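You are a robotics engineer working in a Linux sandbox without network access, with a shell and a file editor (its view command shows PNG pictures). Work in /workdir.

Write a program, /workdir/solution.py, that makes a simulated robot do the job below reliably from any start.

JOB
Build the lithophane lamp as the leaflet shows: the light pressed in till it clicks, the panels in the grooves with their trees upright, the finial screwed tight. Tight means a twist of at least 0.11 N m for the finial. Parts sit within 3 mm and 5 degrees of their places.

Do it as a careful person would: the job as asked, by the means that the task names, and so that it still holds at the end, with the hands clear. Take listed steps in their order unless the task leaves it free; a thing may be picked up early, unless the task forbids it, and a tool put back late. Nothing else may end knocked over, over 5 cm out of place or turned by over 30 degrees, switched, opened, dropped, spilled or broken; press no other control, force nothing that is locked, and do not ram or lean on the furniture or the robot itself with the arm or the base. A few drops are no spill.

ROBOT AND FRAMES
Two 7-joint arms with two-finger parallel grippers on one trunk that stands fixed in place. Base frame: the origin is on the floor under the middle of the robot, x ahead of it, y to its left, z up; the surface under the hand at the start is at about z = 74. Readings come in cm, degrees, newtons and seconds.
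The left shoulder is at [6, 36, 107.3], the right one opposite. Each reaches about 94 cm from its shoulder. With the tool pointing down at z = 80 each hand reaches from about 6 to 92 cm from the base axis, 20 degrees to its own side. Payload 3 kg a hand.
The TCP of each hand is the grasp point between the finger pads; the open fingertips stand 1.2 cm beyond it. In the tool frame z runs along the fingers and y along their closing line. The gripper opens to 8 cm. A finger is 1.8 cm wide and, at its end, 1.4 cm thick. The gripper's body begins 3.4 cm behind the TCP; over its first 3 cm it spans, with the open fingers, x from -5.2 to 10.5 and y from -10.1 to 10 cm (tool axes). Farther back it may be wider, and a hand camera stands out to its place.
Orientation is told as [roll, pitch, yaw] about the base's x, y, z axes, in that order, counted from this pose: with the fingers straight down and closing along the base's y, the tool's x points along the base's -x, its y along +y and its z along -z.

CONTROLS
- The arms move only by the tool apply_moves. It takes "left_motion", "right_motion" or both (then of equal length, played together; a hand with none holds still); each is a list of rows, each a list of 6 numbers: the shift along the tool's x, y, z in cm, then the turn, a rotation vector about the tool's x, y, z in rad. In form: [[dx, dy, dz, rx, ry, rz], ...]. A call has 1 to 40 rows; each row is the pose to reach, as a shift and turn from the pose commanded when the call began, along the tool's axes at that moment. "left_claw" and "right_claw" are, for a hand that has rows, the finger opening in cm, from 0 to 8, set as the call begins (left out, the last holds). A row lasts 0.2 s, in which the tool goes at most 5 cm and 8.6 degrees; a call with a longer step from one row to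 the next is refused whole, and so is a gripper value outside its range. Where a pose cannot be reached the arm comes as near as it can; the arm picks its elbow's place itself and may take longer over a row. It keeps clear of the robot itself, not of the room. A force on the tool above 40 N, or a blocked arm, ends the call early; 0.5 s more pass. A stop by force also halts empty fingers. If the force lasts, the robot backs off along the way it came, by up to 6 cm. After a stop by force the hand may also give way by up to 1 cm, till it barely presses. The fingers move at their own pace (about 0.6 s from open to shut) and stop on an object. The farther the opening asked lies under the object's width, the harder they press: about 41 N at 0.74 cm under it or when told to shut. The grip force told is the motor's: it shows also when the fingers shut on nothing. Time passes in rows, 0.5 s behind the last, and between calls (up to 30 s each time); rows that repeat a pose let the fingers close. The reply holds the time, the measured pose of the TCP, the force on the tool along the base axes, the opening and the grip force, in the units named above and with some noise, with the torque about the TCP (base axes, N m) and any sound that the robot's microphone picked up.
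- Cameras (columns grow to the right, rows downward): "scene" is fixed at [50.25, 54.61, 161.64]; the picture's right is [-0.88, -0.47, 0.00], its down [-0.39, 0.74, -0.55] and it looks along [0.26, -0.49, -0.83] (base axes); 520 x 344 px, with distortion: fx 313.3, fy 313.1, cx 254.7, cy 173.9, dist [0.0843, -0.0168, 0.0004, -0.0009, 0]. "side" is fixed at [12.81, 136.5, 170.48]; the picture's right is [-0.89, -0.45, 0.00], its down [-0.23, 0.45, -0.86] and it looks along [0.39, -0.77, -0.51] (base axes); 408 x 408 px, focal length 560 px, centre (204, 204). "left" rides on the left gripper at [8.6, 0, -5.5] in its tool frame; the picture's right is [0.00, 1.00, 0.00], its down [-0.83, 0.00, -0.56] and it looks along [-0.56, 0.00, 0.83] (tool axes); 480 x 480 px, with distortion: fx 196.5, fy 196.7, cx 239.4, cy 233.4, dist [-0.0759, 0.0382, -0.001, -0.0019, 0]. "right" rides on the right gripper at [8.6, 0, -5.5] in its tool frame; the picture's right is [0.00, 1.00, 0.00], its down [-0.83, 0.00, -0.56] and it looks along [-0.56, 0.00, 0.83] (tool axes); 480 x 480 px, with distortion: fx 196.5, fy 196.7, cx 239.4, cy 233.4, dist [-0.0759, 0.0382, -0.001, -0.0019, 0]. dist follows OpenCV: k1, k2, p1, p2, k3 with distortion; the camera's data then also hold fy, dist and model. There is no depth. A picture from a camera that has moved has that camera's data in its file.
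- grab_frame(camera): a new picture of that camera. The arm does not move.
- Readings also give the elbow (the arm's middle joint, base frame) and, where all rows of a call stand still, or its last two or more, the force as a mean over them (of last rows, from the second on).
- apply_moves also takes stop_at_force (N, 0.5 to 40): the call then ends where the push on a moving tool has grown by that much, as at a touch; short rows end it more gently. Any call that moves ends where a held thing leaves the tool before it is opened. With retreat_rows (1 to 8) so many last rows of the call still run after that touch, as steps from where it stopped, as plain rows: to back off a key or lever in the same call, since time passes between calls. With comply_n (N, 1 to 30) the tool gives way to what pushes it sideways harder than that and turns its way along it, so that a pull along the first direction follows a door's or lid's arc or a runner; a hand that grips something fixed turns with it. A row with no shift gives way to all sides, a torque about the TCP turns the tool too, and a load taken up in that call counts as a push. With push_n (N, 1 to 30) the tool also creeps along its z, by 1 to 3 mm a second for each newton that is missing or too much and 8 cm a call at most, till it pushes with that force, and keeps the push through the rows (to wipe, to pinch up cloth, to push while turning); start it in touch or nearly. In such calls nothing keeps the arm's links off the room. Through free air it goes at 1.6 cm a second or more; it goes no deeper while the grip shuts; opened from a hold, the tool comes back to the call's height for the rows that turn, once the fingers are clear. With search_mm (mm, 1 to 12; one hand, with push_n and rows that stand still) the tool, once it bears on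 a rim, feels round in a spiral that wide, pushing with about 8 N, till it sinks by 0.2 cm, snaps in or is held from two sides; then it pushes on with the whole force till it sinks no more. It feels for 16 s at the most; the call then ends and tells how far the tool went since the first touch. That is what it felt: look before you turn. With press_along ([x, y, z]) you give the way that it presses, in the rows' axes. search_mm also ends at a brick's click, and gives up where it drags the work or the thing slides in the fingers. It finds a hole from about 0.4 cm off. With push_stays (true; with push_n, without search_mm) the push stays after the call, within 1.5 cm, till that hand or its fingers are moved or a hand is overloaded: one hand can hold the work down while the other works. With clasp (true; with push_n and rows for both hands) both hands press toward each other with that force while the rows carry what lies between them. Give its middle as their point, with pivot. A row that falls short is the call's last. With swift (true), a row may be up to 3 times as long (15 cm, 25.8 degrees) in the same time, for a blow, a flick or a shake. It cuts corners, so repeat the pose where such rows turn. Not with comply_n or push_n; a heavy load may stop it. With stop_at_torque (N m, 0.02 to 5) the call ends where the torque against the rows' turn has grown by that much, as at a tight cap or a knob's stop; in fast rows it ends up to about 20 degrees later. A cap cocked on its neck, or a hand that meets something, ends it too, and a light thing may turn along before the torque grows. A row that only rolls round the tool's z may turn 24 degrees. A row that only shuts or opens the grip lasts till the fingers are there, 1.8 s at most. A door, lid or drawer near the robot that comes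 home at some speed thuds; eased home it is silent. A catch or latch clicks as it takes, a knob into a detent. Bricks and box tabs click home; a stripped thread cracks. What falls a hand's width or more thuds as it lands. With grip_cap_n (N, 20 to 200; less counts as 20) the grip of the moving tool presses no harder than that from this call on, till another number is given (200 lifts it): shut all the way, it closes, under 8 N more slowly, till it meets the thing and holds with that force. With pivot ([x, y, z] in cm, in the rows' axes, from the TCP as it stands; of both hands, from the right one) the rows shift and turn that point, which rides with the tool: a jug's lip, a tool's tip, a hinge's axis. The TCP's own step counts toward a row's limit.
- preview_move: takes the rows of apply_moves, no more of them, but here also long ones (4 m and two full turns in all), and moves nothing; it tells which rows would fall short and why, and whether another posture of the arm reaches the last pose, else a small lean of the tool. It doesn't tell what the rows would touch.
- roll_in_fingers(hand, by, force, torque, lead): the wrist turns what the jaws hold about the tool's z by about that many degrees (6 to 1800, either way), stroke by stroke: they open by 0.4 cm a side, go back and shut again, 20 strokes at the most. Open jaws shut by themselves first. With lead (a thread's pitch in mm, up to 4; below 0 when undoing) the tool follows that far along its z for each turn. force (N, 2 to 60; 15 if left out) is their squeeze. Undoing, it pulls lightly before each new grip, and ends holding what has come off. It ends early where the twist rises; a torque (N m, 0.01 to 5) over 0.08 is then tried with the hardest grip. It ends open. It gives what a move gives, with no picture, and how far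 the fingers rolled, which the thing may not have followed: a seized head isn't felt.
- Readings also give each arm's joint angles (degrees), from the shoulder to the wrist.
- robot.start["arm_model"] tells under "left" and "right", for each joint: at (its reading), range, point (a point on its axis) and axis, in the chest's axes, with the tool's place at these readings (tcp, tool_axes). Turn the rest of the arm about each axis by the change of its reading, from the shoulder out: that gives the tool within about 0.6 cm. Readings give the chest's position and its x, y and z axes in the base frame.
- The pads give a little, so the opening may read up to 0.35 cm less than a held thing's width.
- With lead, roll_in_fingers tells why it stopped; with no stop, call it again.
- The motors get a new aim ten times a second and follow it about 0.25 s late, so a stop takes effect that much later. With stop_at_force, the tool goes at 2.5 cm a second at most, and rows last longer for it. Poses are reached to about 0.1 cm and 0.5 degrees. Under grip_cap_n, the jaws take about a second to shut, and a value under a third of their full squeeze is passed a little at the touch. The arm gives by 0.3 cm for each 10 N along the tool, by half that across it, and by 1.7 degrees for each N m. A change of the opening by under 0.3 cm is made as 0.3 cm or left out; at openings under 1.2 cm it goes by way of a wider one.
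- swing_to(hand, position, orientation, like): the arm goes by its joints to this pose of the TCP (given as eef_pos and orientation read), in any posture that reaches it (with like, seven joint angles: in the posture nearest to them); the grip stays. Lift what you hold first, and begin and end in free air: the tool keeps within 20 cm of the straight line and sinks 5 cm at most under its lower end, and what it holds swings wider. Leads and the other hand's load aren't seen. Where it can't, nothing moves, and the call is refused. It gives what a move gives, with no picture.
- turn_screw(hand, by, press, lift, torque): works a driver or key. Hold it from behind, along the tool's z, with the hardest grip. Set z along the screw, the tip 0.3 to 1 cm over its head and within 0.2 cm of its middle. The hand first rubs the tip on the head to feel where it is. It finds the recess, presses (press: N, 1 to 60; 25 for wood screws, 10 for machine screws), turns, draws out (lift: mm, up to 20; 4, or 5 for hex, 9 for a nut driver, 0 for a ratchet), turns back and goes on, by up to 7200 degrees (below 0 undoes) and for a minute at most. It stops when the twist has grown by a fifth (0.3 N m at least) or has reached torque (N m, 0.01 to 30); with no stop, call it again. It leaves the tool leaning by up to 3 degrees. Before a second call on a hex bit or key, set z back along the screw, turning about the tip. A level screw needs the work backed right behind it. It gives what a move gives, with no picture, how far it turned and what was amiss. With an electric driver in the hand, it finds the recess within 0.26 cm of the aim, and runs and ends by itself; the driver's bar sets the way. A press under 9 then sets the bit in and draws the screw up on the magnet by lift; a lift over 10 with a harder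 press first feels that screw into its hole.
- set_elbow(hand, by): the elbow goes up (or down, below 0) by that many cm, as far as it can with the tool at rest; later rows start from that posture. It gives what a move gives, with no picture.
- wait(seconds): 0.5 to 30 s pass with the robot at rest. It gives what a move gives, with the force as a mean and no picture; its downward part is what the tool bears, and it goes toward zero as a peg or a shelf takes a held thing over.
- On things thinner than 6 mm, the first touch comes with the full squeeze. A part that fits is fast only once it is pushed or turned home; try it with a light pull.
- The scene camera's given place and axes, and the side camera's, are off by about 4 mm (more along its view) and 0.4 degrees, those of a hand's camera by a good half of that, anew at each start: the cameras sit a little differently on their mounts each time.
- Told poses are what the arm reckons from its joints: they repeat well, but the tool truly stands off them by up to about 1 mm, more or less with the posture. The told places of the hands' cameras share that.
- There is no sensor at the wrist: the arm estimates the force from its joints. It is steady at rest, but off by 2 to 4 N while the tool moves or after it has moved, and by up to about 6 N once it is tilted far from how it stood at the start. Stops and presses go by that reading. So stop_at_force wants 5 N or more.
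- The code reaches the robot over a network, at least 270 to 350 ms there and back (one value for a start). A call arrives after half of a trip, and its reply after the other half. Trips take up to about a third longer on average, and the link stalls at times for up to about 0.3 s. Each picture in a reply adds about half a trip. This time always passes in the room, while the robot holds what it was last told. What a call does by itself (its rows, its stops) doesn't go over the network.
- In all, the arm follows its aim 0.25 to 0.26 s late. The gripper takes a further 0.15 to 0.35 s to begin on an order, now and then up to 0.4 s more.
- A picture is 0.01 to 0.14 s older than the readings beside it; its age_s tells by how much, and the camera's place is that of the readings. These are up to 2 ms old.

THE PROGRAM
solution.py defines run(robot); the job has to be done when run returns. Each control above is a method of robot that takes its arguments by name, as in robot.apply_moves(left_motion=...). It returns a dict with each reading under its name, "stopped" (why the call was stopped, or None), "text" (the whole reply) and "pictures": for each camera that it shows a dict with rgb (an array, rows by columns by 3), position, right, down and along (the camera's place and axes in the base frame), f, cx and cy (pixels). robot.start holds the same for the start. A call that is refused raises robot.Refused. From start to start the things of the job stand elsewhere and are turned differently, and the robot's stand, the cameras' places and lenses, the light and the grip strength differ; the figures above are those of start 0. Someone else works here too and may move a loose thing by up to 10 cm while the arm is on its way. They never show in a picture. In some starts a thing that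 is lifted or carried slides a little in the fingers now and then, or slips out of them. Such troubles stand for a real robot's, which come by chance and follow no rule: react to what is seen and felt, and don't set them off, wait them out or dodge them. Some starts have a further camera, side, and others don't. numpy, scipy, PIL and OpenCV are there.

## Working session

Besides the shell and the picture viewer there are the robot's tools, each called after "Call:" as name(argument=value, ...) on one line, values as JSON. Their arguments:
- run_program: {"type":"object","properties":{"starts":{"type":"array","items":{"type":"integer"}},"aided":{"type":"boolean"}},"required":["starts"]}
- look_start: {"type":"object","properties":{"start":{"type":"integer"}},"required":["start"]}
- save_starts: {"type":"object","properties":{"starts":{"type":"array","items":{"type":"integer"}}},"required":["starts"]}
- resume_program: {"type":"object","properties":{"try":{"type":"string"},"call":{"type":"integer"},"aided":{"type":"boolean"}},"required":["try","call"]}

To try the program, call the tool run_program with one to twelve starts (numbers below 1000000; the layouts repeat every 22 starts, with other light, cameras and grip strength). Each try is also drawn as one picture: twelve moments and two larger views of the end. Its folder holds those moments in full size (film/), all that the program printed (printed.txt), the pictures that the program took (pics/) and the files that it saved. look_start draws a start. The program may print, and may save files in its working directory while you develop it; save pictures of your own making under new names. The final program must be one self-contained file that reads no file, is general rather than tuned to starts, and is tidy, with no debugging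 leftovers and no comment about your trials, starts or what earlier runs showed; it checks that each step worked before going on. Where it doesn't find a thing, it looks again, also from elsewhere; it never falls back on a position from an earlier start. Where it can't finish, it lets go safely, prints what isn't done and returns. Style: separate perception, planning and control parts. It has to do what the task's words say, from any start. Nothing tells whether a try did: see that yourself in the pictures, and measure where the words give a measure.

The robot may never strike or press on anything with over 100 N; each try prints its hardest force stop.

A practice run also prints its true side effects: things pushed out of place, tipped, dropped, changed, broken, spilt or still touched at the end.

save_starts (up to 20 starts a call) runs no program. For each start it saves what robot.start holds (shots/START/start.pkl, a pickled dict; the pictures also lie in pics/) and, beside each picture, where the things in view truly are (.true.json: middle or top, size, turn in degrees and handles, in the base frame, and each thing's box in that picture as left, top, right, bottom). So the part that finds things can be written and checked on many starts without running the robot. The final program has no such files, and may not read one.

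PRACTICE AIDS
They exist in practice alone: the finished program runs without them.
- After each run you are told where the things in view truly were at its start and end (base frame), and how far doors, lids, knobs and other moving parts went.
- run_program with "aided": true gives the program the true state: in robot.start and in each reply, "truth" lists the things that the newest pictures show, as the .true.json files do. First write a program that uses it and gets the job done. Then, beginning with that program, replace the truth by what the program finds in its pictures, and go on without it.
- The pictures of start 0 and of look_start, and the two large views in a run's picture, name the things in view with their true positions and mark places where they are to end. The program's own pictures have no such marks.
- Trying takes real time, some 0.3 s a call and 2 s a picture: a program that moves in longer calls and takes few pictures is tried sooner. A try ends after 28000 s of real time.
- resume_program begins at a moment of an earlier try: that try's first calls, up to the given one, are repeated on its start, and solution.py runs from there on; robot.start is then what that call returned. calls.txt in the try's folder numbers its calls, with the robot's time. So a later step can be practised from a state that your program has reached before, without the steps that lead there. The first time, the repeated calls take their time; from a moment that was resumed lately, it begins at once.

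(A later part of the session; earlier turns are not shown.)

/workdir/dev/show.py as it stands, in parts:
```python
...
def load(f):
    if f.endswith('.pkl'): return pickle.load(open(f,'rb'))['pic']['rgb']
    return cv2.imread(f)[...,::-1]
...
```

```bash
cd /workdir && cat src/67_handler.py src/70_job.py
```

```text
class Handler(Scout):
    """Picks parts up and puts them in."""

    def __init__(self, robot):
        super().__init__(robot)
        self.origin = None  # the pose from which the held part was lifted
        self.disturbed = False  # whether it had been leaning or lying

    def carrying(self, pose):
        """The tool pose that puts the held part at a pose."""
        return pose @ np.linalg.inv(self.grip)

    def next_part(self, shape):
        """The first loose part that a hand can get at; should it give trouble, the others come before it."""
        parts = self.find(shape)
        for part in parts:
            if plan_grasp(self.bench, part):
                self.bench.loose.sort(key=lambda other: other is part)
                return part
        self.bench.lose(parts[-1])
        raise Trouble(f"no hand can get at the {shape.name}")

    def grasp(self, part, pose):
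        """Comes to a tool pose at a part and shuts the fingers; tells whether they hold it."""
        arm, handling, way = self.arm, HANDLING[part.shape], way_out(part)
        above = shift(*3 * way) @ pose
        if length(to_row(relative(arm.aim, raised(above, 1))) * (1, 1, 0, 5, 5, 5)) > 2.5:
            arm.travel(raised(above, 1))
        arm.move(above, claw=handling.opening)
        if not is_toppled(part):
            arm.feel(pose, step=0.4)
        elif arm.feel(shift(*0.8 * way) @ pose):
            arm.feel(pose, step=0.07)
        if length(place(arm.pose) - place(pose)) < (1.2 if is_toppled(part) else 0.5):
            arm.set_fingers(0)
        if arm.holds(part.shape):
            return True
        arm.set_fingers(handling.opening)
        return False

    def pick(self, shape):
        """Finds, measures, grips and lifts a part of a shape."""
        bench, part = self.bench, self.next_part(shape)
        self.measure(part)
        pose = self.take(plan_grasp(bench, part))
        arm = self.arm
        origin = part.pose = as_gripped(part, pose)
        if not self.grasp(part, pose):
            bench.lose(part)
            raise Trouble(f"the fingers missed the {shape.name}")
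        bench.loose.remove(part)
        self.held, self.origin, self.disturbed = part, origin, lean_of(origin) > 2
        self.grip = relative(arm.pose, origin)
        self.grip[1, 3] = 0  # the fingers centre the part between them
        if is_racked(part):
            bench.holders.append(Part(HOLDERS[shape], at_height(origin, BOARD)))
        elif shape is POST and not is_toppled(part):
            part.pose = self.origin = upright(place(origin), yaw_of(origin))  # a leaning post binds in its holder
            arm.move(self.carrying(self.origin), step=0.3)
        arm.move(shift(*3 * way_out(part)) @ arm.aim, step=1)
        arm.move(at_height(arm.aim, TRAVEL_HEIGHT), step=2)

    def watch_held(self, radius):
        """Measures how the held part sits in the fingers now, and the lamp within a radius of its last place."""
        arm, held = self.arm, self.held
        if arm.gap < HANDLING[held.shape].width - 0.6:
            raise Slipped(f"the {held.shape.name} has left the fingers")
        views = [arm.look()]
        held.pose = arm.pose @ self.grip
        slide(views, held, -1.5, 0.4, self.lamp.parts)
        doubt = 3 if self.disturbed else 1
        play = spread(0.06 * doubt, 0.05, 0.2, 0.4, 0.5 * doubt, 1 if held.shape.symmetry else 0)
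        fit(views, {held: play}, self.lamp.parts)
        if is_seen(views, held):
            self.grip = relative(arm.pose, held.pose)
        held.pose = arm.pose @ self.grip
        self.track_lamp(views, radius)

    def insert(self):
        """Lowers the held part into a seat and tells which; where it meets a rim, it lifts it and aims anew."""
        arm, lamp, shape = self.arm, self.lamp, self.held.shape
        plan = plan_insertion(self.bench, arm.side, shape, self.grip)
        if plan is None:
            self.set_down()
            raise Trouble(f"the {shape.name} has to be gripped anew")
        spot, facing = plan
        hover = self.carrying(raised(facing, 2.2))
        arm.travel(at_height(hover, TRAVEL_HEIGHT))
        arm.feel(hover, step=0.5)
        for nudge in [(0, 0), (0, 0), *(0.12 * np.array(SIDES)), *(0.2 * np.array(CORNERS))]:
            self.watch_held(0.5)
            entry = Part(shape, lamp.entry_of(shape, spot) @ shift(*nudge))
            entered = self.carrying(squared(entry, facing))
            arm.feel(raised(entered, 0.5), step=0.4)
            self.note("aim", entry)
            sink = sink_of(lamp, shape, entered)
            if arm.feel(raised(entered, -min(sink, 1.5)), step=0.15) and sink > 1.5:
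                arm.feel(raised(entered, -sink), step=0.4)
            self.watch_held(0.3)
            sunk = entry.point()[2] - self.held.point()[2]
            self.note("sunk", sunk)
            if sunk > HANDLING[shape].enough:
                return spot
            arm.move(raised(arm.aim, max(sunk, 0) + 1), step=1)
        self.set_down()
        raise Trouble(f"the {shape.name} does not go in")

    def release(self):
        part, self.held = self.held, None
        self.arm.set_fingers(HANDLING[part.shape].opening)
        return part

    def set_down(self):
        """Sets the held part back where it stood, or lays one that had fallen on the bare table."""
        goal = self.carrying(self.origin)
        if lean_of(self.origin) > 25:
            choice = plan_lay_down(self.bench, self.arm.side, self.held.shape, self.grip)
            goal = choice[1] if choice else goal
        self.arm.travel(raised(goal, 3))
        self.arm.feel(goal)
        self.held.pose = goal @ self.grip
        self.bench.loose.insert(0, self.release())

    def check(self, part, spot):
        """Makes sure that a part that has been let go sits in its seat."""
        lamp = self.lamp
        part.pose = raised(lamp.entry_of(part.shape, spot), -HANDLING[part.shape].depth)
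        lamp.parts.append(part)
        try:
            views = self.inspect()
        except LampMoved:
            self.search_lamp()
            views = self.inspect()
        lamp.refine(views)
        slide(views, part, -0.2, HANDLING[part.shape].depth + 0.3, lamp.parts)
        error = length(part.point() - place(lamp.seat_of(part.shape, spot)))
        self.note("check", part, error)
        if not is_seen(views, part) or error > (0.5 if part.shape is LIGHT else 0.3):
            lamp.parts.remove(part)
            self.bench.loose.insert(0, part)
            raise Trouble(f"the {part.shape.name} does not sit in its place")


# --------------------------------------------------------------------------------------
# The job
# --------------------------------------------------------------------------------------

TIGHT = 0.11  # N m
WORK_SPOT = np.array([56.0, MIDDLE, TABLE])


class Job(Handler):
    """The leaflet's steps, and what to do when one of them goes wrong."""

    def __init__(self, robot):
        super().__init__(robot)
        self.tight = False

    def find_base(self):
        if not self.bench.loose:
            for side in ("right", "left"):
                self.sweep(side, (BASE, *HANDLING))
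        self.lamp.parts += self.find(BASE)
        self.bench.loose.remove(self.lamp.base)

    def calibrate_nearer(self):
        """Calibrates the camera of the nearer arm that still needs it."""
        sides = [side for side, arm in self.arms.items() if not arm.mount.known]
        self.calibrate(nearer_side(self.lamp.base.point(), sides))

    def install(self, shape):
        if not self.held:
            self.pick(shape)
        spot = self.insert()
        self.check(self.release(), spot)

    def over_light(self, height, opening):
        """Brings the fingers over the light, and gives the tool pose at a height over its foot."""
        frames = [upright(self.lamp.parts[1].point(z=height), yaw) for yaw in symmetric_yaws(LIGHT)]
        pose = self.take(best_pose(approaches(frames, TABLE + 8), opening, self.bench.loose))
        self.arm.move(at_height(pose, self.arm.aim[2, 3]), raised(pose, 2), claw=opening)
        self.arm.set_fingers(opening)
        self.track_lamp([self.arm.look()], 0.3)
        return pose

    def click_light(self):
        """Presses the light harder and harder with the shut fingers until it is heard to take."""
        touch = self.over_light(LIGHT.height + 1.2, 0)
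        arm = self.arm
        arm.feel(raised(touch, 0.2))
        for depth in np.arange(0.3, 3, 0.25):
            arm.feel(raised(touch, -depth), step=0.07, force=25)
            if self.link.latched or arm.force > 35:
                break
        self.note("click", self.link.latched, depth, arm.reading("force"))
        arm.move(raised(touch, 2), step=0.5)
        if not self.link.latched:
            raise Trouble("the light has not clicked")

    def grip_light(self):
        """Grips the light where it stands out of the base."""
        grasp = self.over_light(2.4, 6)
        arm, (base, light) = self.arm, self.lamp.parts
        arm.feel(at_height(grasp, base.point(z=BASE.height)[2] + 0.05 + tip_drop(grasp)), step=0.2)
        arm.shut_gently()
        self.origin, self.grip = light.pose, relative(arm.pose, light.pose)

    def lift_light_out(self):
        """Takes the light out after its catch has let go, as it only clicks when it is put in anew."""
        if not self.arm.holds(LIGHT):
            self.grip_light()
        self.held, self.link.sprung = self.lamp.parts.pop(), False
        self.arm.move(raised(self.arm.aim, 3), step=0.5)

    def fetch_base(self):
        """Carries the base by its light to where both hands reach it, for as long as the catch holds."""
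        self.grip_light()
        arm, base, start = self.arm, self.lamp.base, self.arm.pose
        grip = relative(start, base.pose)
        spot = max((WORK_SPOT + (0, y, 0) for y in (0, -6, 6)),
                   key=lambda spot: min([15] + [length(part.point() - spot) for part in self.bench.loose]))
        goal = upright(spot, 90 * round(yaw_of(base.pose) / 90)) @ np.linalg.inv(grip)
        clear = shift(-np.clip(start[0, 3] - spot[0], 0, 13)) @ start
        try:
            for pose, step in ((start, 0.5), (clear, 1.5), (goal, 1.5)):
                if self.link.latched:
                    arm.move(raised(pose, 1.5), step=step)
            if self.link.sprung:
                raise Trouble("the light has come loose")
            arm.feel(raised(goal, 0.2), step=0.1)
        finally:
            self.lamp.move_to(upright((*place(arm.pose @ grip)[:2], TABLE), yaw_of(arm.pose @ grip)))
            if self.link.latched or not arm.holds(LIGHT):
                arm.set_fingers(6)
                self.inspect()

    def start_finial(self):
        """Sets the finial on its stud and turns it till the thread has taken."""
        if not self.held:
            self.pick(FINIAL)
        self.insert()
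        self.lamp.parts.append(self.held)
        self.held = None
        self.arm.roll(360, 1.45 * TIGHT)
        self.watch_finial()

    def watch_finial(self):
        """Measures the finial on its stud; tells how far it stands above its seat."""
        views, finial = [self.arm.look()], self.lamp.parts[-1]
        if not self.lamp.track(views, 2.4):
            self.track_lamp(views, 1)
        slide(views, finial, -0.8, 0.3)
        fit(views, {finial: spread(0.1, 0.1, 0.2, 1, 1, 0)}, self.lamp.parts)
        if not is_seen(views, finial):
            self.lamp.parts.remove(finial)
            raise Trouble("the finial is not on its stud")
        return local(self.lamp.seat_of(FINIAL, (0, 0)), finial.point())[2]

    def tighten_finial(self):
        """Runs the finial down, then turns it on until the measured twist is well over what is asked."""
        arm, finial = self.arm, self.lamp.parts[-1]
        yaw = bearing(arm.side, finial.point()) - 10 * OUTWARD[arm.side]

        def grasp():
            return tool_pose(finial.point(z=1.5), yaw)

        if length(place(grasp()) - place(arm.aim)) > 1.5:
            arm.travel(raised(grasp(), 2.5))
        for _ in range(10):
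            arm.move(grasp(), step=1)
            resisted = arm.roll(540, 1.45 * TIGHT)
            gap = self.watch_finial()
            self.note("roll", resisted, gap)
            if resisted and gap < 0.3:
                break
        else:
            raise Trouble("the finial does not run down its stud")
        for degrees in (6, 8, 12, 20, 30, 45):
            arm.move(grasp(), step=1)
            twist = arm.twist(degrees)
            self.watch_finial()
            self.note("twist", twist)
            if twist > 1.3 * TIGHT:
                self.check(self.lamp.parts.pop(), (0, 0))
                self.tight = True
                return
        raise Trouble("the finial does not get tight")

    def open_steps(self):
        """The names and actions of the steps that are still to do, in their order."""
        count, known = self.lamp.count, [arm.mount.known for arm in self.arms.values()]
        near = count(POST) or count(BASE) and self.lamp.base.point()[0] < WORK_SPOT[0] + 4
        steps = [("find the base", count(BASE), self.find_base),
                 ("measure the base", any(known), self.calibrate_nearer),
                 ("lift the loose light out", not self.link.sprung or count(POST), self.lift_light_out),
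                 ("put the light in", count(LIGHT), lambda: self.install(LIGHT)),
                 ("press the light till it clicks", self.link.latched or count(POST), self.click_light),
                 ("bring the base within reach", near, self.fetch_base),
                 ("measure the base with the other hand", all(known), self.calibrate_nearer),
                 ("put the posts in", count(POST) == 4, lambda: self.install(POST)),
                 ("put the panels in", count(PANEL) == 4, lambda: self.install(PANEL)),
                 ("put the roof on", count(ROOF), lambda: self.install(ROOF)),
                 ("start the finial on its stud", count(FINIAL), self.start_finial),
                 ("screw the finial tight", self.tight, self.tighten_finial)]
        return [(name, action) for name, done, action in steps if not done]

    def recover(self, trouble):
        """Brings what is known up to date after a trouble."""
        if isinstance(trouble, Slipped) and self.held:
            part = self.release()
            part.pose = self.arm.pose @ self.grip
            self.bench.lost[:0] = [Part(part.shape, part.pose), Part(part.shape, self.origin)]
            if self.lamp.covers(part.point()):
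                self.check(part, self.lamp.free_spots(part.shape, part.point())[-1])
        if isinstance(trouble, LampMoved):
            self.search_lamp()

    def work(self):
        """Takes one step after another until all are done or too many go wrong."""
        troubles, total = [], 0
        while self.open_steps() and len(troubles) < 8 and total < 30:
            name, action = self.open_steps()[0]
            try:
                if troubles:
                    self.recover(troubles[-1])
                action()
                troubles = []
            except Trouble as trouble:
                print(f"{name}: {trouble}")
                self.note("trouble", name, trouble)
                troubles.append(trouble)
                total += 1

    def clear_hands(self):
        """Sets down whatever is still held and takes the hand away."""
        for _ in range(3):
            try:
                if self.held:
                    self.set_down()
                self.park()
                return
            except Trouble as trouble:
                print(f"clear the hands: {trouble}")


def run(robot):
    job = Job(robot)
    job.work()
    job.clear_hands()
    undone = [name for name, _ in job.open_steps()] + ["keep the light clicked in"] * job.link.sprung
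    print("Not done: " + "; ".join(undone) if undone else "The lamp is built.")
```

```bash
cd /workdir && cat src/10_geometry.py src/20_shapes.py
```

```text
"""Builds the lithophane lamp: the light, four posts, four panels, the roof and the finial.

Perception fits edge models of the parts to pictures from the hand cameras. Planning chooses tool
poses that are within reach and clear of the known parts. Control moves one arm at a time, and by
feel wherever it may touch. The job takes the leaflet's steps in order, checks each of them, and
looks again and repeats a step when a part has slipped or been moved.
"""

import functools
import itertools
import re
import typing

import cv2
import numpy as np
from scipy.spatial import ConvexHull
from scipy.spatial.transform import Rotation

# --------------------------------------------------------------------------------------
# Geometry (cm and degrees; a pose is a 4 x 4 matrix)
# --------------------------------------------------------------------------------------

TOOL_DOWN = np.diag([-1.0, 1.0, -1.0, 1.0])
CORNERS = [(1, 1), (1, -1), (-1, -1), (-1, 1)]
SIDES = [(1, 0), (0, -1), (-1, 0), (0, 1)]


def shift(x=0.0, y=0.0, z=0.0):
    pose = np.eye(4)
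    pose[:3, 3] = x, y, z
    return pose


def turn(axes, degrees):
    pose = np.eye(4)
    pose[:3, :3] = Rotation.from_euler(axes, degrees, degrees=True).as_matrix()
    return pose


def upright(position, yaw=0.0):
    return shift(*position) @ turn("z", yaw)


def raised(pose, by):
    return shift(z=by) @ pose


def at_height(pose, z):
    return raised(pose, z - pose[2, 3])


def swivelled(pose, yaw):
    return upright(place(pose), yaw) @ shift(*-place(pose)) @ pose


def from_row(row):
    """The pose for a shift and a rotation vector (rad)."""
    pose = shift(*row[:3])
    pose[:3, :3] = Rotation.from_rotvec(row[3:]).as_matrix()
    return pose


def to_row(pose):
    return np.r_[pose[:3, 3], Rotation.from_matrix(pose[:3, :3]).as_rotvec()]


def swing_to(axis):
    """The least rotation vector that turns z into an axis."""
    return unit(np.cross((0, 0, 1), axis)) * np.arctan2(length(axis[:2]), axis[2])


def relative(frame, pose):
    return np.linalg.solve(frame, pose)


def apply(pose, points):
    return np.asarray(points, float) @ pose[:3, :3].T + pose[:3, 3]


def local(pose, points):
    return (np.asarray(points, float) - pose[:3, 3]) @ pose[:3, :3]


def place(pose):
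    return pose[:3, 3].copy()


def heading(vector):
    return float(np.degrees(np.arctan2(vector[1], vector[0])))


def yaw_of(pose):
    return wrap(heading(pose[:3, 1]) - 90)


def lean_of(pose):
    return float(np.degrees(np.arccos(np.clip(pose[2, 2], -1, 1))))


def wrap(angle, period=360.0):
    return (angle + period / 2) % period - period / 2


def length(vector):
    return np.linalg.norm(vector, axis=-1)


def unit(vector):
    return vector / (length(vector)[..., None] + 1e-12)


# --------------------------------------------------------------------------------------
# The kit: every shape stands on z = 0 with its axis through the origin
# --------------------------------------------------------------------------------------

# Colours as the mean and the scatter of log(R / G), log(G / B) and log(brightness / median).
BROWN = (0.30, 0.27, -0.8), (0.13, 0.16, 1.0)
BLACK = (0.07, 0.13, -1.5), (0.16, 0.20, 0.7)
GLARE = (0.03, 0.05, -0.9), (0.12, 0.15, 1.0)  # black that mirrors the ceiling
CREAM = (0.08, 0.21, -0.3), (0.11, 0.12, 1.0)
WHITE = (0.04, 0.16, 0.4), (0.09, 0.16, 0.6)
GOLD = (0.20, 0.80, 0.0), (0.16, 0.30, 1.0)
TABLE_HUE = (-0.01, 0.03)

POST_PITCH = 4.05
MOON_HEIGHT = 6.15
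TREE = [[(0, 3.95), (0.37, 2.45)], [(0.27, 2.45), (0.58, 1.63)], [(0.38, 1.63), (0.79, 0.81)],
        [(0.47, 0.81), (1, 0), (0, 0)]]


def rectangle(half_x, half_y, z, x=0.0, y=0.0):
    return [(x + i * half_x, y + j * half_y, z) for i, j in CORNERS]


def circle(radius, z, sides=32):
    angles = np.linspace(0, 2 * np.pi, sides, endpoint=False)
    return [(radius * np.cos(a), radius * np.sin(a), z) for a in angles]


def hull(points):
    """The bounding planes of a convex solid."""
    return np.unique(ConvexHull(points).equations.round(6), axis=0)


class Shape:
    """A part as sampled edges, turned surfaces and the convex solids that hide things."""

    SPACING = 0.25

    def __init__(self, name, height=0.0, symmetry=0, colour=None):
        self.name, self.height, self.symmetry, self.colour = name, height, symmetry, colour
        self.edges = np.zeros((0, 6))
        self.profile = np.zeros((0, 4))
        self.solids = []

    def _samples(self, start, end):
        start, span = np.array(start, float), np.subtract(end, start)
        count = max(1, round(length(span) / self.SPACING))
        return [np.r_[start + span * (k + 0.5) / count, unit(span)] for k in range(count)]

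    def line(self, *points):
        for start, end in zip(points, points[1:]):
            self.edges = np.vstack([self.edges, self._samples(start, end)])

    def loop(self, points):
        self.line(*points, points[0])

    def solid(self, points):
        self.solids.append(hull(points))

    def block(self, lower, upper):
        self.solid(lower + upper)
        self.loop(lower)
        self.loop(upper)
        for pair in zip(lower, upper):
            self.line(*pair)

    def turned(self, *profile):
        for start, end in zip(profile, profile[1:]):
            self.profile = np.vstack([self.profile, self._samples(start, end)])
            self.solid(circle(*start, 16) + circle(*end, 16))

    def inside(self):
        """A few points well within the outline."""
        return 0.55 * self.edges[::len(self.edges) // 16, :3] + 0.45 * np.array([0, 0, self.height / 2])

    def outline(self, eye):
        """Edge points and their directions, with the contours of turned surfaces from eye."""
        r, z, dr, dz = self.profile.T
        cosine = (r + dr / dz * (eye[2] - z)) / max(length(eye[:2]), 1e-6)
        rows = [self.edges]
        for side in (-1, 1):
            angle = np.arctan2(eye[1], eye[0]) + side * np.arccos(np.clip(cosine, -1, 1))
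            c, s = np.cos(angle), np.sin(angle)
            rows.append(np.c_[r * c, r * s, z, dr * c, dr * s, dz][abs(cosine) < 1])
        rows = np.vstack(rows)
        return rows[:, :3], rows[:, 3:]


def base_shape():
    shape = Shape("base", 2.4, 90, BROWN)
    deck, socket, pocket, notch, top = 5.5, 1.05, 3.4, 2.6, shape.height
    shape.block(rectangle(5.6, 5.6, 0), rectangle(5.6, 5.6, 1.2))
    shape.loop(rectangle(deck, deck, top))
    shape.loop(circle(2.45, 1.8))
    shape.loop(circle(2.75, 1.8))
    near, far = POST_PITCH - socket, POST_PITCH + socket
    walls = [(far, deck, -deck, deck), (pocket, deck, -near, near),
             (notch, deck, notch, near), (notch, deck, -near, -notch)]
    for angle in (0, 90, 180, 270):
        quarter = turn("z", angle)
        shape.loop(apply(quarter, rectangle(socket, socket, top, POST_PITCH, POST_PITCH)))
        shape.line(*apply(quarter, [(notch, -notch, top), (pocket, -notch, top),
                                    (pocket, notch, top), (notch, notch, top)]))
        for x0, x1, y0, y1 in walls:
            shape.solid(apply(quarter, list(itertools.product((x0, x1), (y0, y1), (1.1, top)))))
    return shape


def light_shape():
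    shape = Shape("light", 2.0, 0, WHITE)
    shape.turned((2.3, 0), (2.3, 1.9))
    for radius, z in ((2.3, 0), (2.3, 1.9), (1.9, 2.0)):
        shape.loop(circle(radius, z))
    return shape


def post_shape():
    shape = Shape("post", 10.0, 90, BLACK)
    for i, j in CORNERS:
        foot, neck, top = ([(i * x, j * y, z) for x, y in ((groove, 0.9), (0.9, 0.9), (0.9, groove), (groove, groove))]
                           for groove, z in ((0.2, 0), (0.2, 9.5), (0.3, 10)))
        shape.solid(foot + neck + top)
        shape.line(*foot[:3])
        shape.loop(top)
        for corner in range(3):
            shape.line(foot[corner], neck[corner], top[corner])
    shape.loop(rectangle(0.3, 0.3, 10))
    shape.solid(rectangle(0.3, 0.3, 0) + rectangle(0.3, 0.3, 10))
    return shape


def panel_shape():
    shape = Shape("panel", 8.0, 180, CREAM)
    shape.block(rectangle(0.15, 3.55, 0), rectangle(0.15, 3.55, 8))
    for x in (-0.15, 0.15):
        shape.line((x, -3, 3), (x, -3, 7.63), (x, 3, 7.63), (x, 3, 3))
        shape.loop([(x, y, MOON_HEIGHT + z) for y, z, _ in circle(0.94, 0, 24)])
        for trunk, size in ((-1.92, 0.77), (0, 1), (1.92, 0.77)):
            for side, bough in itertools.product((-1, 1), TREE):
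                shape.line(*[(x, trunk + side * size * y, 0.95 + size * z) for y, z in bough])
    return shape


def roof_shape():
    shape = Shape("roof", 4.7, 90, BROWN)
    shape.solid(rectangle(5.3, 5.3, 0) + rectangle(5.3, 5.3, 1))
    shape.block(rectangle(5.63, 5.63, 1), rectangle(1.3, 1.3, 2.35))
    shape.block(rectangle(1.3, 1.3, 2.35), rectangle(1.3, 1.3, 3.8))
    shape.turned((0.36, 3.8), (0.36, 4.7))
    shape.loop(circle(0.36, 3.8, 12))
    return shape


def finial_shape():
    shape = Shape("finial", 3.1, 0, GOLD)
    shape.turned((1.24, 0), (1.24, 1.25), (0.62, 1.72), (0.81, 2.35), (0.16, 3.15))
    for radius, z in ((1.24, 0), (1.24, 1.25), (0.81, 2.35)):
        shape.loop(circle(radius, z, 24))
    return shape


def holder_shape(half_x, half_y, height):
    shape = Shape("holder")
    shape.block(rectangle(half_x, half_y, 0), rectangle(half_x, half_y, height))
    return shape


def hand_shape(gap):
    """The gripper as its own camera sees it, a little oversize."""
    shape = Shape("hand")
    shape.solid(rectangle(1.5, 11, -3.3) + rectangle(1.5, 11, -9))
    for side in (-1, 1):
        middle = side * (gap / 2 + 0.7)
        shape.solid(rectangle(1.05, 0.85, 1.35, 0, middle) + rectangle(1.05, 0.95, -0.9, 0, middle))
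        shape.solid(rectangle(1.1, 0.6, -0.3, 0, middle + side * 0.6)
                    + rectangle(1.3, 1.5, -3.6, 0, middle + side * 2.6))
    return shape


BASE, LIGHT, POST = base_shape(), light_shape(), post_shape()
PANEL, ROOF, FINIAL = panel_shape(), roof_shape(), finial_shape()
HOLDERS = {POST: holder_shape(1.33, 1.33, 1.2), PANEL: holder_shape(0.6, 4.0, 1.8)}


class Part:
    """A shape at a pose. support is the share of its visible edges that the pictures bear out."""

    def __init__(self, shape, pose):
        self.shape, self.pose, self.support = shape, pose, 0.0

    def point(self, x=0.0, y=0.0, z=0.0):
        return apply(self.pose, (x, y, z))

    def middle(self):
        return self.point(z=self.shape.height / 2)

    def edge_points(self):
        return apply(self.pose, self.shape.edges[:, :3])

    def encloses(self, points, margin=0.0):
        """Which of the points lie within the part's bounding box."""
        extent, points = self.shape.edges[:, :3], local(self.pose, points)
        return np.all((points > extent.min(axis=0) - margin) & (points < extent.max(axis=0) + margin), axis=-1)

    def hides(self, points, eye):
        """Which of the points lie behind or inside this part, as seen from eye."""
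        start = local(self.pose, points)
        ray = local(self.pose, eye) - start
        hidden = np.zeros(len(start), bool)
        for planes in self.shape.solids:
            rate = ray @ planes[:, :3].T + 1e-12
            crossing = -(start @ planes[:, :3].T + planes[:, 3] + 0.02) / rate
            enter = np.where(rate < 0, crossing, 0).max(axis=1, initial=0)
            leave = np.where(rate > 0, crossing, 1).min(axis=1, initial=1)
            hidden |= enter < leave
        return hidden


def of_shape(shape, parts):
    return [part for part in parts if part.shape is shape]


def is_racked(part):
    return part.shape in HOLDERS and lean_of(part.pose) < 2


def is_toppled(part):
    return lean_of(part.pose) > (25 if part.shape is POST else 55)


def joined(parts):
    """Several parts as one, at the pose of the first."""
    shape = Shape("lamp", symmetry=90)
    for part in parts:
        pose, edges = relative(parts[0].pose, part.pose), part.shape.edges
        shape.edges = np.vstack([shape.edges, np.c_[apply(pose, edges[:, :3]), edges[:, 3:] @ pose[:3, :3].T]])
        shape.solids += [planes @ np.linalg.inv(pose) for planes in part.shape.solids]
    return Part(shape, parts[0].pose)


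def slab(top):
    """Hides what lies below a height, as the slots of the rack do."""
    shape = Shape("slab")
    shape.solid(rectangle(200, 200, 0) + rectangle(200, 200, top))
    return Part(shape, np.eye(4))


class Handling(typing.NamedTuple):
    grip: float  # height of the TCP over the part's foot
    opening: float  # of the fingers on their way to the part
    width: float  # of the part between the fingers
    seat: float  # height of the seated part's foot over that of the base
    depth: float  # from where the part enters its seat down to where it sits
    enough: float  # how far it has to be in before it is let go
    rim: float  # height over the base's foot that the fingertips stay above


HANDLING = {LIGHT: Handling(2.0, 6.5, 4.5, 1.2, 0.6, -0.3, 2.4),
            POST: Handling(8.8, 3.4, 1.8, 1.2, 1.2, 0.6, 2.4),
            PANEL: Handling(7.5, 8.0, 7.1, 2.4, 8.8, 3.5, 11.2),
            ROOF: Handling(3.7, 5.0, 2.6, 10.5, 0.7, 0.4, 11.2),
            FINIAL: Handling(1.45, 4.5, 2.45, 14.3, 0.9, -0.3, 14.3)}
TABLE = 74.0
BOARD = TABLE + 0.6
RACK = slab(TABLE + 2.4)
```

```bash
cd /workdir && cat src/42_fallen.py src/45_lamp.py; cat dev/final.sh dev/mk.sh dev/drop3.py dev/topple.py dev/plan_all.py; ls shots | head -50; ls runs | tail -20
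```

```text
def directions(count, lowest):
    """Unit vectors spread evenly over the sphere, from straight up down to a height."""
    k = np.arange(count) + 0.5
    z, angle = 1 - (1 - lowest) * k / count, k * np.pi * (3 - np.sqrt(5))
    return np.c_[np.sqrt(1 - z * z)[:, None] * np.c_[np.cos(angle), np.sin(angle)], z]


def attitudes(shape, step=7.5):
    """All ways that a shape can be turned, from upright to a little past lying."""
    for axis in directions(round(27000 / step ** 2), -0.3):
        swing = from_row(np.r_[0, 0, 0, swing_to(axis)])
        for spin in np.arange(0, shape.symmetry or 1, step * 4 / length(shape.edges[:, :2]).max()):
            yield swing @ turn("z", spin) @ shift(z=-shape.height / 2)


class Volume:
    """For each cell of the space round a spot, how well the pictures bear out an edge or a colour there."""

    CELL, RADIUS, MARGIN, LEVELS = 0.3, 18.0, 6.0, 13
    WAYS = directions(50, 0)

    def __init__(self, views, spot, colour, others):
        self.corner = np.r_[spot[:2] - self.RADIUS, TABLE - 0.3]
        self.size = np.round(np.array([2 * self.RADIUS, 2 * self.RADIUS, 15.5]) / self.CELL).astype(int)
        cells = self.corner + np.indices(self.size).reshape(3, -1).T * self.CELL
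        layers = np.zeros((len(self.WAYS) + 1, len(cells)), np.float32)
        for view in views:
            pixels, rates = view.project(cells), view.rates(cells)
            for layer, way in zip(layers, self.WAYS):
                layer += view.evidence(pixels, (way @ rates)[:, ::-1] * (1, -1), wide=True)
            layers[-1] += view.likeness(cells, colour)
        for part in others:
            layers[:, part.encloses(cells, 0.5)] = -0.2
        self.layers = layers.reshape(-1, *self.size).transpose(0, 3, 1, 2).copy() / len(views)

    def best_place(self, shape, attitude):
        """The best score of a shape that rests on or a little over the table, so turned, and its pose there."""
        edges = shape.edges[np.linspace(0, len(shape.edges) - 1, 70).astype(int)]
        points = apply(attitude, np.vstack([edges[:, :3], shape.inside()]))
        ways = abs(edges[:, 3:] @ attitude[:3, :3].T @ self.WAYS.T).argmax(axis=1)
        lift = np.array([self.MARGIN, self.MARGIN, -apply(attitude, shape.edges[:, :3])[:, 2].min()])
        span = self.size[0] - round(2 * self.MARGIN / self.CELL)
        sums = np.zeros((2, self.LEVELS, span, span), np.float32)
        cells = np.round((points + lift) / self.CELL).astype(int)
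        for way, (x, y, z) in itertools.zip_longest(ways, cells, fillvalue=-1):  # the last layer holds the colour
            sums[int(way < 0)] += self.layers[way, z:z + self.LEVELS, x:x + span, y:y + span]
        scores = sums[0] / len(ways) * (0.5 + sums[1] / (len(points) - len(ways)))
        z, x, y = np.unravel_index(scores.argmax(), scores.shape)
        return scores.max(), shift(*self.corner + lift + np.array([x, y, z]) * self.CELL) @ attitude


def settle(views, part, others, shakes):
    """Fits a part that may lie any way, shaking it out of poor fits; tells whether it is there."""
    middle = shift(z=part.shape.height / 2)
    play = spread(0.25, 0.25, 0.25, 4, 4, 16 if part.shape is POST else 4 if part.shape.symmetry else 0)
    shaker = np.random.default_rng(0)
    part.support = -1
    for shake in range(shakes + 1):
        jolt = from_row(shaker.normal(0, play) * bool(shake))
        trial = Part(part.shape, part.pose @ middle @ jolt @ np.linalg.inv(middle))
        fit(views, {trial: 1.5 * play}, others, 4)
        slide(views, trial, -1.5, 1.5, others)
        fit(views, {trial: play}, others)
        if trial.support > part.support:
            part.pose, part.support = trial.pose, trial.support
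    return is_seen(views, part)


def locate_closely(views, part, others):
    """Fits a part near its last pose, standing if it can be; tells whether the last picture shows it there."""
    shape, top = part.shape, part.point(z=part.shape.height)
    trials = []
    if lean_of(part.pose) < 5:
        trials.append(Part(shape, upright(top, yaw_of(part.pose)) @ shift(z=-shape.height)))
        relocate(views, trials[0], 1.5, 0.3, others + [RACK] * (shape in HOLDERS))
    if not trials or trials[0].support < (0.23 if shape is POST else 0.2):
        tips = SIDES + CORNERS if trials and shape is POST else []
        for tip in [(0, 0), *tips]:
            trials.append(Part(shape, part.pose @ turn("xy", 14 * np.array(tip))))
            settle(views, trials[-1], others, 1 if tips else 8)
    best = max(trials, key=lambda trial: trial.support)
    least = 0.07 if is_toppled(best) else 0.14
    if not is_seen(views, best) or edge_scores(views[-1:], best, others=others)[0] < least:
        return False
    part.pose, part.support = best.pose, best.support
    return True


def has_room(part, others):
    """Whether a part lies neither in the table nor in another part."""
    return part.edge_points()[:, 2].min() > TABLE - 0.5 and not any(other.encloses(part.middle()) for other in others)


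def search_fallen(views, shape, spot, others):
    """The parts of this shape that stand, lean or lie near the spot where one fell, best first."""
    volume = Volume(views, spot, shape.colour, others)
    candidates = sorted((volume.best_place(shape, attitude) for attitude in attitudes(shape)), key=lambda c: -c[0])
    standing = search(views, shape, BOARD, spot - 1.2, spot + 1.2, others + [RACK], 1)
    tried, found = [], [part for part in standing if has_room(part, others)]
    for _, pose in candidates[:2000]:
        part = Part(shape, pose)
        ends = apply(pose, [(0, 0, 0), (0, 0, shape.height)])
        if len(tried) < 12 and all(length(ends - other).max() > 1.2 for other in tried) and looks_right(views, part):
            tried.append(ends)
            if shape is POST and lean_of(pose) > 75 and length(ends[1] - spot) < length(ends[0] - spot):
                part.pose = pose @ shift(z=shape.height) @ turn("x", 180)  # a post topples away from its foot
            if settle(views, part, others, 2) and has_room(part, others):
                found.append(part)
    return sorted(found, key=lambda part: -part.support)


class Lamp:
    """The base and what has been built onto it, in that order."""

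    def __init__(self):
        self.parts = []

    @property
    def base(self):
        return self.parts[0]

    def count(self, shape):
        return len(of_shape(shape, self.parts))

    def covers(self, point):
        return bool(self.parts) and abs(local(self.base.pose, point)[:2]).max() < 6

    def move_to(self, pose):
        change = pose @ np.linalg.inv(self.base.pose)
        for part in self.parts:
            part.pose = change @ part.pose

    def track(self, views, radius, others=(), mount=None):
        """Fits the lamp near its last place, and with it any camera mount; tells whether it is there."""
        whole, play = joined(self.parts), spread(0.5, 0.5, 0.05, 0.1, 0.1, 3)
        if radius > 2:
            snap(views, whole, square(radius, 0.3), range(-45, 46, 4), others)
            radius = 1
        snap(views[:2], whole, square(radius, 0.1), np.arange(-8 * radius, 8 * radius + 1, 2), others)
        if mount:
            fit_mount(views, mount, whole, play)
        else:
            fit(views, {whole: play}, others)
        if min(edge_scores([view], whole, others=others)[0] for view in views) < 0.125:
            return False
        self.move_to(whole.pose)
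        return True

    def refine(self, views):
        """Fits each built part within the play of its seat."""
        fit(views, {part: spread(0.1, 0.1, 0.1, 0.7, 0.7, 2 if part.shape.symmetry else 0) for part in self.parts[1:]},
            [self.base])

    def seat_of(self, shape, spot):
        """Where a part belongs."""
        x, y = spot
        return self.base.pose @ upright((x * POST_PITCH, y * POST_PITCH, HANDLING[shape].seat), 90 * (y != 0))

    def free_spots(self, shape, point):
        """The seats for a shape that are still empty, those farthest from a point first, above all sideways."""
        spots = {POST: CORNERS, PANEL: SIDES}.get(shape, [(0, 0)])
        seats = {spot: place(self.seat_of(shape, spot)) for spot in spots}
        taken = [part.point() for part in of_shape(shape, self.parts)]
        return sorted((spot for spot in spots if all(length(foot - seats[spot]) > 2 for foot in taken)),
                      key=lambda spot: -length((seats[spot] - point) * (1, 1.5, 0)))

    def entry_of(self, shape, spot):
        """Where a part enters its seat, going by the parts that guide it as they stand."""
        entry = raised(self.seat_of(shape, spot), HANDLING[shape].depth)
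        kind, count = {PANEL: (POST, 2), ROOF: (POST, 4), FINIAL: (ROOF, 1)}.get(shape, (None, 0))
        tops = sorted((part.point(z=kind.height) for part in of_shape(kind, self.parts)),
                      key=lambda top: length(top - place(entry)))
        if tops:
            entry[:2, 3] = np.mean(tops[:count], axis=0)[:2]
        return entry


class Bench:
    """What is known of the table: the lamp, the loose parts, emptied holders, and where parts were lost."""

    def __init__(self):
        self.lamp, self.loose, self.holders, self.lost = Lamp(), [], [], []

    def things(self, *but):
        return [part for part in self.loose + self.lamp.parts + self.holders if part not in but]

    def missing(self, shape):
        return (4 if shape in HOLDERS else 1) - len(of_shape(shape, self.things()))

    def remember(self, shape, found):
        """Keeps the best sightings apart from the lamp, as many as there are such parts left, the nearest first."""
        sightings = found + of_shape(shape, self.loose)
        self.loose = [part for part in self.loose if part.shape is not shape]
        for part in sorted(sightings, key=lambda part: -part.support):
            apart = all(length(part.point() - other.point()) > 3 for other in of_shape(shape, self.loose))
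            if apart and self.missing(shape) and not self.lamp.covers(part.point()):
                self.loose.append(part)
        self.loose.sort(key=lambda part: part.point()[0])

    def lose(self, part):
        self.loose.remove(part)
        self.lost.insert(0, part)

    def forget_rack(self):
        self.loose, self.holders = [part for part in self.loose if not is_racked(part)], []


cd /workdir && cat src/[0-8]*.py | python -c "
import sys,re
s=sys.stdin.read()
s=s.replace('    def note(self, *a):\n        pass\n\n','')
s=re.sub(r'(?m)^ *self\.note\(.*\n','',s)
assert 'note(' not in s
compile(s,'s','exec'); open('solution.py','w').write(s)"
cd /workdir && cat src/[0-8]*.py $1 dev/spy.py dev/rec.py > solution.py && python -c "import ast;ast.parse(open('solution.py').read())"

_pick=Job.pick; _n={}; _at=[]; _rng=[]
def _p(self,shape):
    _pick(self,shape)
    if not _rng:
        _rng.append(np.random.default_rng(int(abs(self.link.robot.start['left_eef_pos'][0])*1000)+1))
        _rng.append({POST:_rng[0].choice(4,2,replace=False),PANEL:_rng[0].choice(4,1),LIGHT:[0],ROOF:[0],FINIAL:[0]})
    rng=_rng[0]; k=(shape,self.lamp.count(shape))
    if k[1] in _rng[1][shape] and k not in _at and lean_of(self.origin)<2:
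        _at.append(k); s=.6 if shape is POST else .15
        self.arm.move(self.carrying(self.origin@shift(*rng.normal(0,s,2),rng.uniform(3,5 if shape in HOLDERS else 11))@turn('xy',rng.normal(0,2,2))))
        self.arm.set_fingers(HANDLING[shape].opening)
        raise Slipped('test drop')
Job.pick=_p
import os; os.environ['OMP_NUM_THREADS']=os.environ['OPENBLAS_NUM_THREADS']='1'
exec(open('/workdir/dev/lib.py').read())
import json,time,multiprocessing
def layout(s):
    T={}
    for f in glob.glob(f'/workdir/shots/{s}/pics/*.true.json'):
        t=json.load(open(f)); t=t if isinstance(t,list) else t['things']
        for x in t:
            if x['name'] in NAMES: T[(x['name'],*x['centre'])]=x
    return tparts(list(T.values()))
def one(a):
    s,k,mode=a; P=layout(s); posts=sorted(of_shape(POST,P),key=lambda p:p.point()[0]); o=''; t0=time.time()
    for ang in range(0,360,15):
        B=Bench(); B.lamp.parts=[Part(BASE,upright(WORK_SPOT))]
        B.lamp.parts+=[Part(LIGHT,B.lamp.seat_of(LIGHT,(0,0)))]+[Part(POST,B.lamp.seat_of(POST,c)) for c in ((1,1),(1,-1),(-1,1))]
        B.loose=[p for p in P if p.shape in (PANEL,ROOF,FINIAL)]; B.holders=[Part(HOLDERS[POST],p.pose) for p in posts]
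        solid=B.loose+[Part(HOLDERS[PANEL],p.pose) for p in of_shape(PANEL,P)]+B.holders[:k]+B.holders[k+1:]
        last=None
        for lean in range(0,100):
            p=Part(POST,upright(posts[k].point(z=1.2*(mode==0)),ang)@shift((0,2.6)[mode])@turn('y',lean)@shift(-.9)); e=p.edge_points()
            if e[:,2].min()<BOARD-.01 or any(q.encloses(e,.05).any() or p.encloses(q.edge_points()).any() for q in solid): break
            last=p
        c=plan_grasp(B,last)
        if not c: o+=' X%02d'%lean_of(last.pose); continue
        f=max(grip_frames(last,ROLLS),key=lambda f:f[:3,1]@c[1][:3,1]); g=relative(c[1],f)
        ok='I' if plan_insertion(B,c[0],POST,g) else 'l' if plan_lay_down(B,c[0],POST,g) else '?'
        o+=' %s%02d'%(ok,abs(np.degrees(np.arcsin(c[1][2,1])))+.5)
    return '%d %s m%d'%(s,posts[k].point()[:2].round(),mode)+o+' %ds'%(time.time()-t0)
if __name__=='__main__':
    with multiprocessing.Pool(2) as P: R=P.map(one,[(int(s),k,m) for s in sys.argv[1:] for k in range(4) for m in (0,1)],1)
    print('\n'.join(R)); print('none',sum(r.count('X') for r in R),'stuck',sum(r.count('?') for r in R),'of',24*len(R))
exec(open('/workdir/dev/lib.py').read())
import json,time
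rng=np.random.default_rng(int(sys.argv[1])); J=float(sys.argv[2])
for s in range(22):
    T={}
    for f in glob.glob(f'/workdir/shots/{s}/pics/*.true.json'):
        t=json.load(open(f)); t=t if isinstance(t,list) else t['things']
        for x in t:
            if x['name'] in NAMES: T[(x['name'],*x['centre'])]=x
    P=tparts(list(T.values())); B=Bench()
    for p in P:
        if p.shape not in HOLDERS:
            for _ in range(50):
                q=shift(*rng.uniform(-J,J,2))@p.pose; r=lambda a:length(a.shape.edges[:,:2]).max()*.85
                if all(length((place(q)-o.point())[:2])>r(p)+r(o) for o in P if o is not p) and q[0,3]<90: p.pose=q; break
    B.lamp.parts=of_shape(BASE,P); B.loose=sorted([p for p in P if p.shape is not BASE],key=lambda p:p.point()[0]); o='%d %s'%(s,B.lamp.base.point()[:2].round()); t0=time.time()
    for sh in HANDLING:
        for p in of_shape(sh,B.loose):
            c=plan_grasp(B,p); B.loose.remove(p)
            pl=c and plan_insertion(B,c[0],sh,relative(c[1],p.pose))
            o+=' %s%s%d/%d'%(sh.name[:2],c[0][0].upper(),lean_of(c[1]@TOOL_DOWN)+.5,yaw_of(c[1])) if c else ' NOGRASP-%s%s'%(sh.name,p.point()[:2].round())
            if c and not pl: o+='NOINS'
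            p.pose=B.lamp.seat_of(sh,pl[0] if pl else B.lamp.free_spots(sh,p.point())[0]); B.lamp.parts.append(p)
        if sh is LIGHT:
            for h,op in((3.2,0),(2.4,6)):
                c=best_pose(approaches([upright(p.point(z=h),y) for y in symmetric_yaws(LIGHT)],TABLE+8),op,B.loose); o+=' [%s%d/%d]'%(c[0][0],lean_of(c[1]@TOOL_DOWN)+.5,yaw_of(c[1])) if c else ' NOCLICK'
            B.lamp.move_to(upright(WORK_SPOT))
    print(o,'%ds'%(time.time()-t0),flush=True)
0
1
10
11
12
13
14
15
16
17
18
19
2
20
21
22
23
24
25
26
27
28
29
3
30
31
32
33
34
35
36
37
38
39
4
5
6
7
8
9
042_start242002
042_start264004
042_start286006
042_start308008
042_start330010
042_start352012
042_start374014
042_start396018
042_start418020
043_start352012
044_start352012
045_start374014
045_start41
045_start42
045_start43
046_start43
046_start45
046_start47
046_start49
046_start52
```

View /workdir/start0/pics/000_scene.png

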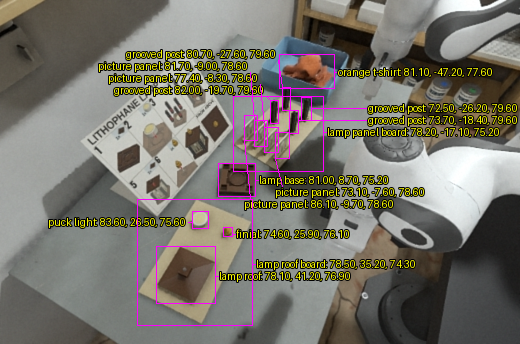

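```bash
cd /workdir && python - <<'E'
import json,glob
for s in range(22):
    T={}
    for f in glob.glob(f'shots/{s}/pics/*.true.json'):
        t=json.load(open(f)); t=t if isinstance(t,list) else t['things']
        for x in t: T[(x['name'],*x['centre'])]=x
    o=[]
    for k,x in T.items():
        if x['name'] not in ('grooved post','picture panel','finial','puck light','lamp roof','lamp base'):
            o.append('%s %s %s'%(x['name'],x['centre'],x.get('size')))
    print(s,' | '.join(sorted(o)))
E
```

```text
0 lamp panel board [78.2, -17.1, 75.2] [30.0, 19.0, 2.4] | lamp roof board [78.5, 35.2, 74.3] [30.0, 19.0, 0.6] | orange t-shirt [81.1, -47.2, 77.6] None
1 lamp panel board [79.4, -14.7, 75.2] [30.0, 19.0, 2.4] | lamp roof board [79.0, 36.9, 74.3] [30.0, 19.0, 0.6] | laundry bin [82.0, -47.5, 78.2] [28.0, 23.0, 8.5] | orange t-shirt [81.1, -47.2, 77.6] None
2 lamp roof board [80.7, 35.5, 74.3] [30.0, 19.0, 0.6]
3 lamp panel board [80.1, -15.0, 75.2] [30.0, 19.0, 2.4]
4 lamp roof board [81.1, 38.4, 74.3] [30.0, 19.0, 0.6]
5 lamp panel board [80.4, -17.0, 75.2] [30.0, 19.0, 2.4] | lamp roof board [77.2, 35.8, 74.3] [30.0, 19.0, 0.6] | laundry bin [82.0, -47.5, 78.2] [28.0, 23.0, 8.5] | orange t-shirt [81.1, -47.2, 77.6] None
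6 lamp panel board [79.9, -17.5, 75.2] [30.0, 19.0, 2.4] | lamp roof board [81.5, 37.5, 74.3] [30.0, 19.0, 0.6] | laundry bin [82.0, -47.5, 78.2] [28.0, 23.0, 8.5] | orange t-shirt [81.1, -47.2, 77.6] None
7 lamp panel board [78.3, -15.3, 75.2] [30.0, 19.0, 2.4]
8 lamp panel board [80.3, -18.1, 75.2] [30.0, 19.0, 2.4] | lamp roof board [81.9, 35.9, 74.3] [30.0, 19.0, 0.6] | laundry bin [82.0, -47.5, 78.2] [28.0, 23.0, 8.5] | orange t-shirt [81.1, -47.2, 77.6] None
9 lamp panel board [80.3, -16.0, 75.2] [30.0, 19.0, 2.4]
10 lamp panel board [78.9, -16.3, 75.2] [30.0, 19.0, 2.4] | orange t-shirt [81.1, -47.2, 77.6] None
11 lamp panel board [79.6, -14.8, 75.2] [30.0, 19.0, 2.4] | lamp roof board [79.5, 37.0, 74.3] [30.0, 19.0, 0.6] | laundry bin [82.0, -47.5, 78.2] [28.0, 23.0, 8.5] | orange t-shirt [81.1, -47.2, 77.6] None
12 lamp panel board [79.7, -16.5, 75.2] [30.0, 19.0, 2.4] | lamp roof board [78.9, 37.2, 74.3] [30.0, 19.0, 0.6] | laundry bin [82.0, -47.5, 78.2] [28.0, 23.0, 8.5] | orange t-shirt [81.1, -47.2, 77.6] None
13 lamp panel board [80.4, -16.9, 75.2] [30.0, 19.0, 2.4] | lamp roof board [80.0, 35.6, 74.3] [30.0, 19.0, 0.6]
14 lamp panel board [78.0, -17.4, 75.2] [30.0, 19.0, 2.4] | lamp roof board [83.0, 37.4, 74.3] [30.0, 19.0, 0.6] | orange t-shirt [81.1, -47.2, 77.6] None
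15 lamp panel board [79.4, -16.1, 75.2] [30.0, 19.0, 2.4] | lamp roof board [78.8, 36.7, 74.3] [30.0, 19.0, 0.6]
16 lamp panel board [79.2, -16.6, 75.2] [30.0, 19.0, 2.4] | lamp roof board [83.0, 36.8, 74.3] [30.0, 19.0, 0.6] | laundry bin [82.0, -47.5, 78.2] [28.0, 23.0, 8.5] | orange t-shirt [81.1, -47.2, 77.6] None
17 lamp panel board [79.2, -16.8, 75.2] [30.0, 19.0, 2.4] | lamp roof board [81.6, 36.1, 74.3] [30.0, 19.0, 0.6]
18 lamp panel board [81.0, -19.0, 75.2] [30.0, 19.0, 2.4] | laundry bin [82.0, -47.5, 78.2] [28.0, 23.0, 8.5] | orange t-shirt [81.1, -47.2, 77.6] None
19 lamp roof board [79.8, 37.4, 74.3] [30.0, 19.0, 0.6]
20 lamp panel board [79.2, -18.9, 75.2] [30.0, 19.0, 2.4] | lamp roof board [83.0, 36.5, 74.3] [30.0, 19.0, 0.6] | laundry bin [82.0, -47.5, 78.2] [28.0, 23.0, 8.5] | orange t-shirt [81.1, -47.2, 77.6] None
21 lamp panel board [78.3, -15.6, 75.2] [30.0, 19.0, 2.4] | lamp roof board [77.8, 35.9, 74.3] [30.0, 19.0, 0.6] | laundry bin [82.0, -47.5, 78.2] [28.0, 23.0, 8.5] | orange t-shirt [81.1, -47.2, 77.6] None
```

```bash
cd /workdir && python - <<'E'
from PIL import Image
W=Image.new('RGB',(4*420,6*278))
for s in range(22):
    W.paste(Image.open(f'shots/{s}/pics/000_scene.png').resize((420,278)),(s%4*420,s//4*278))
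W.save('view/a.png')
E
```

```text
(no output)
```

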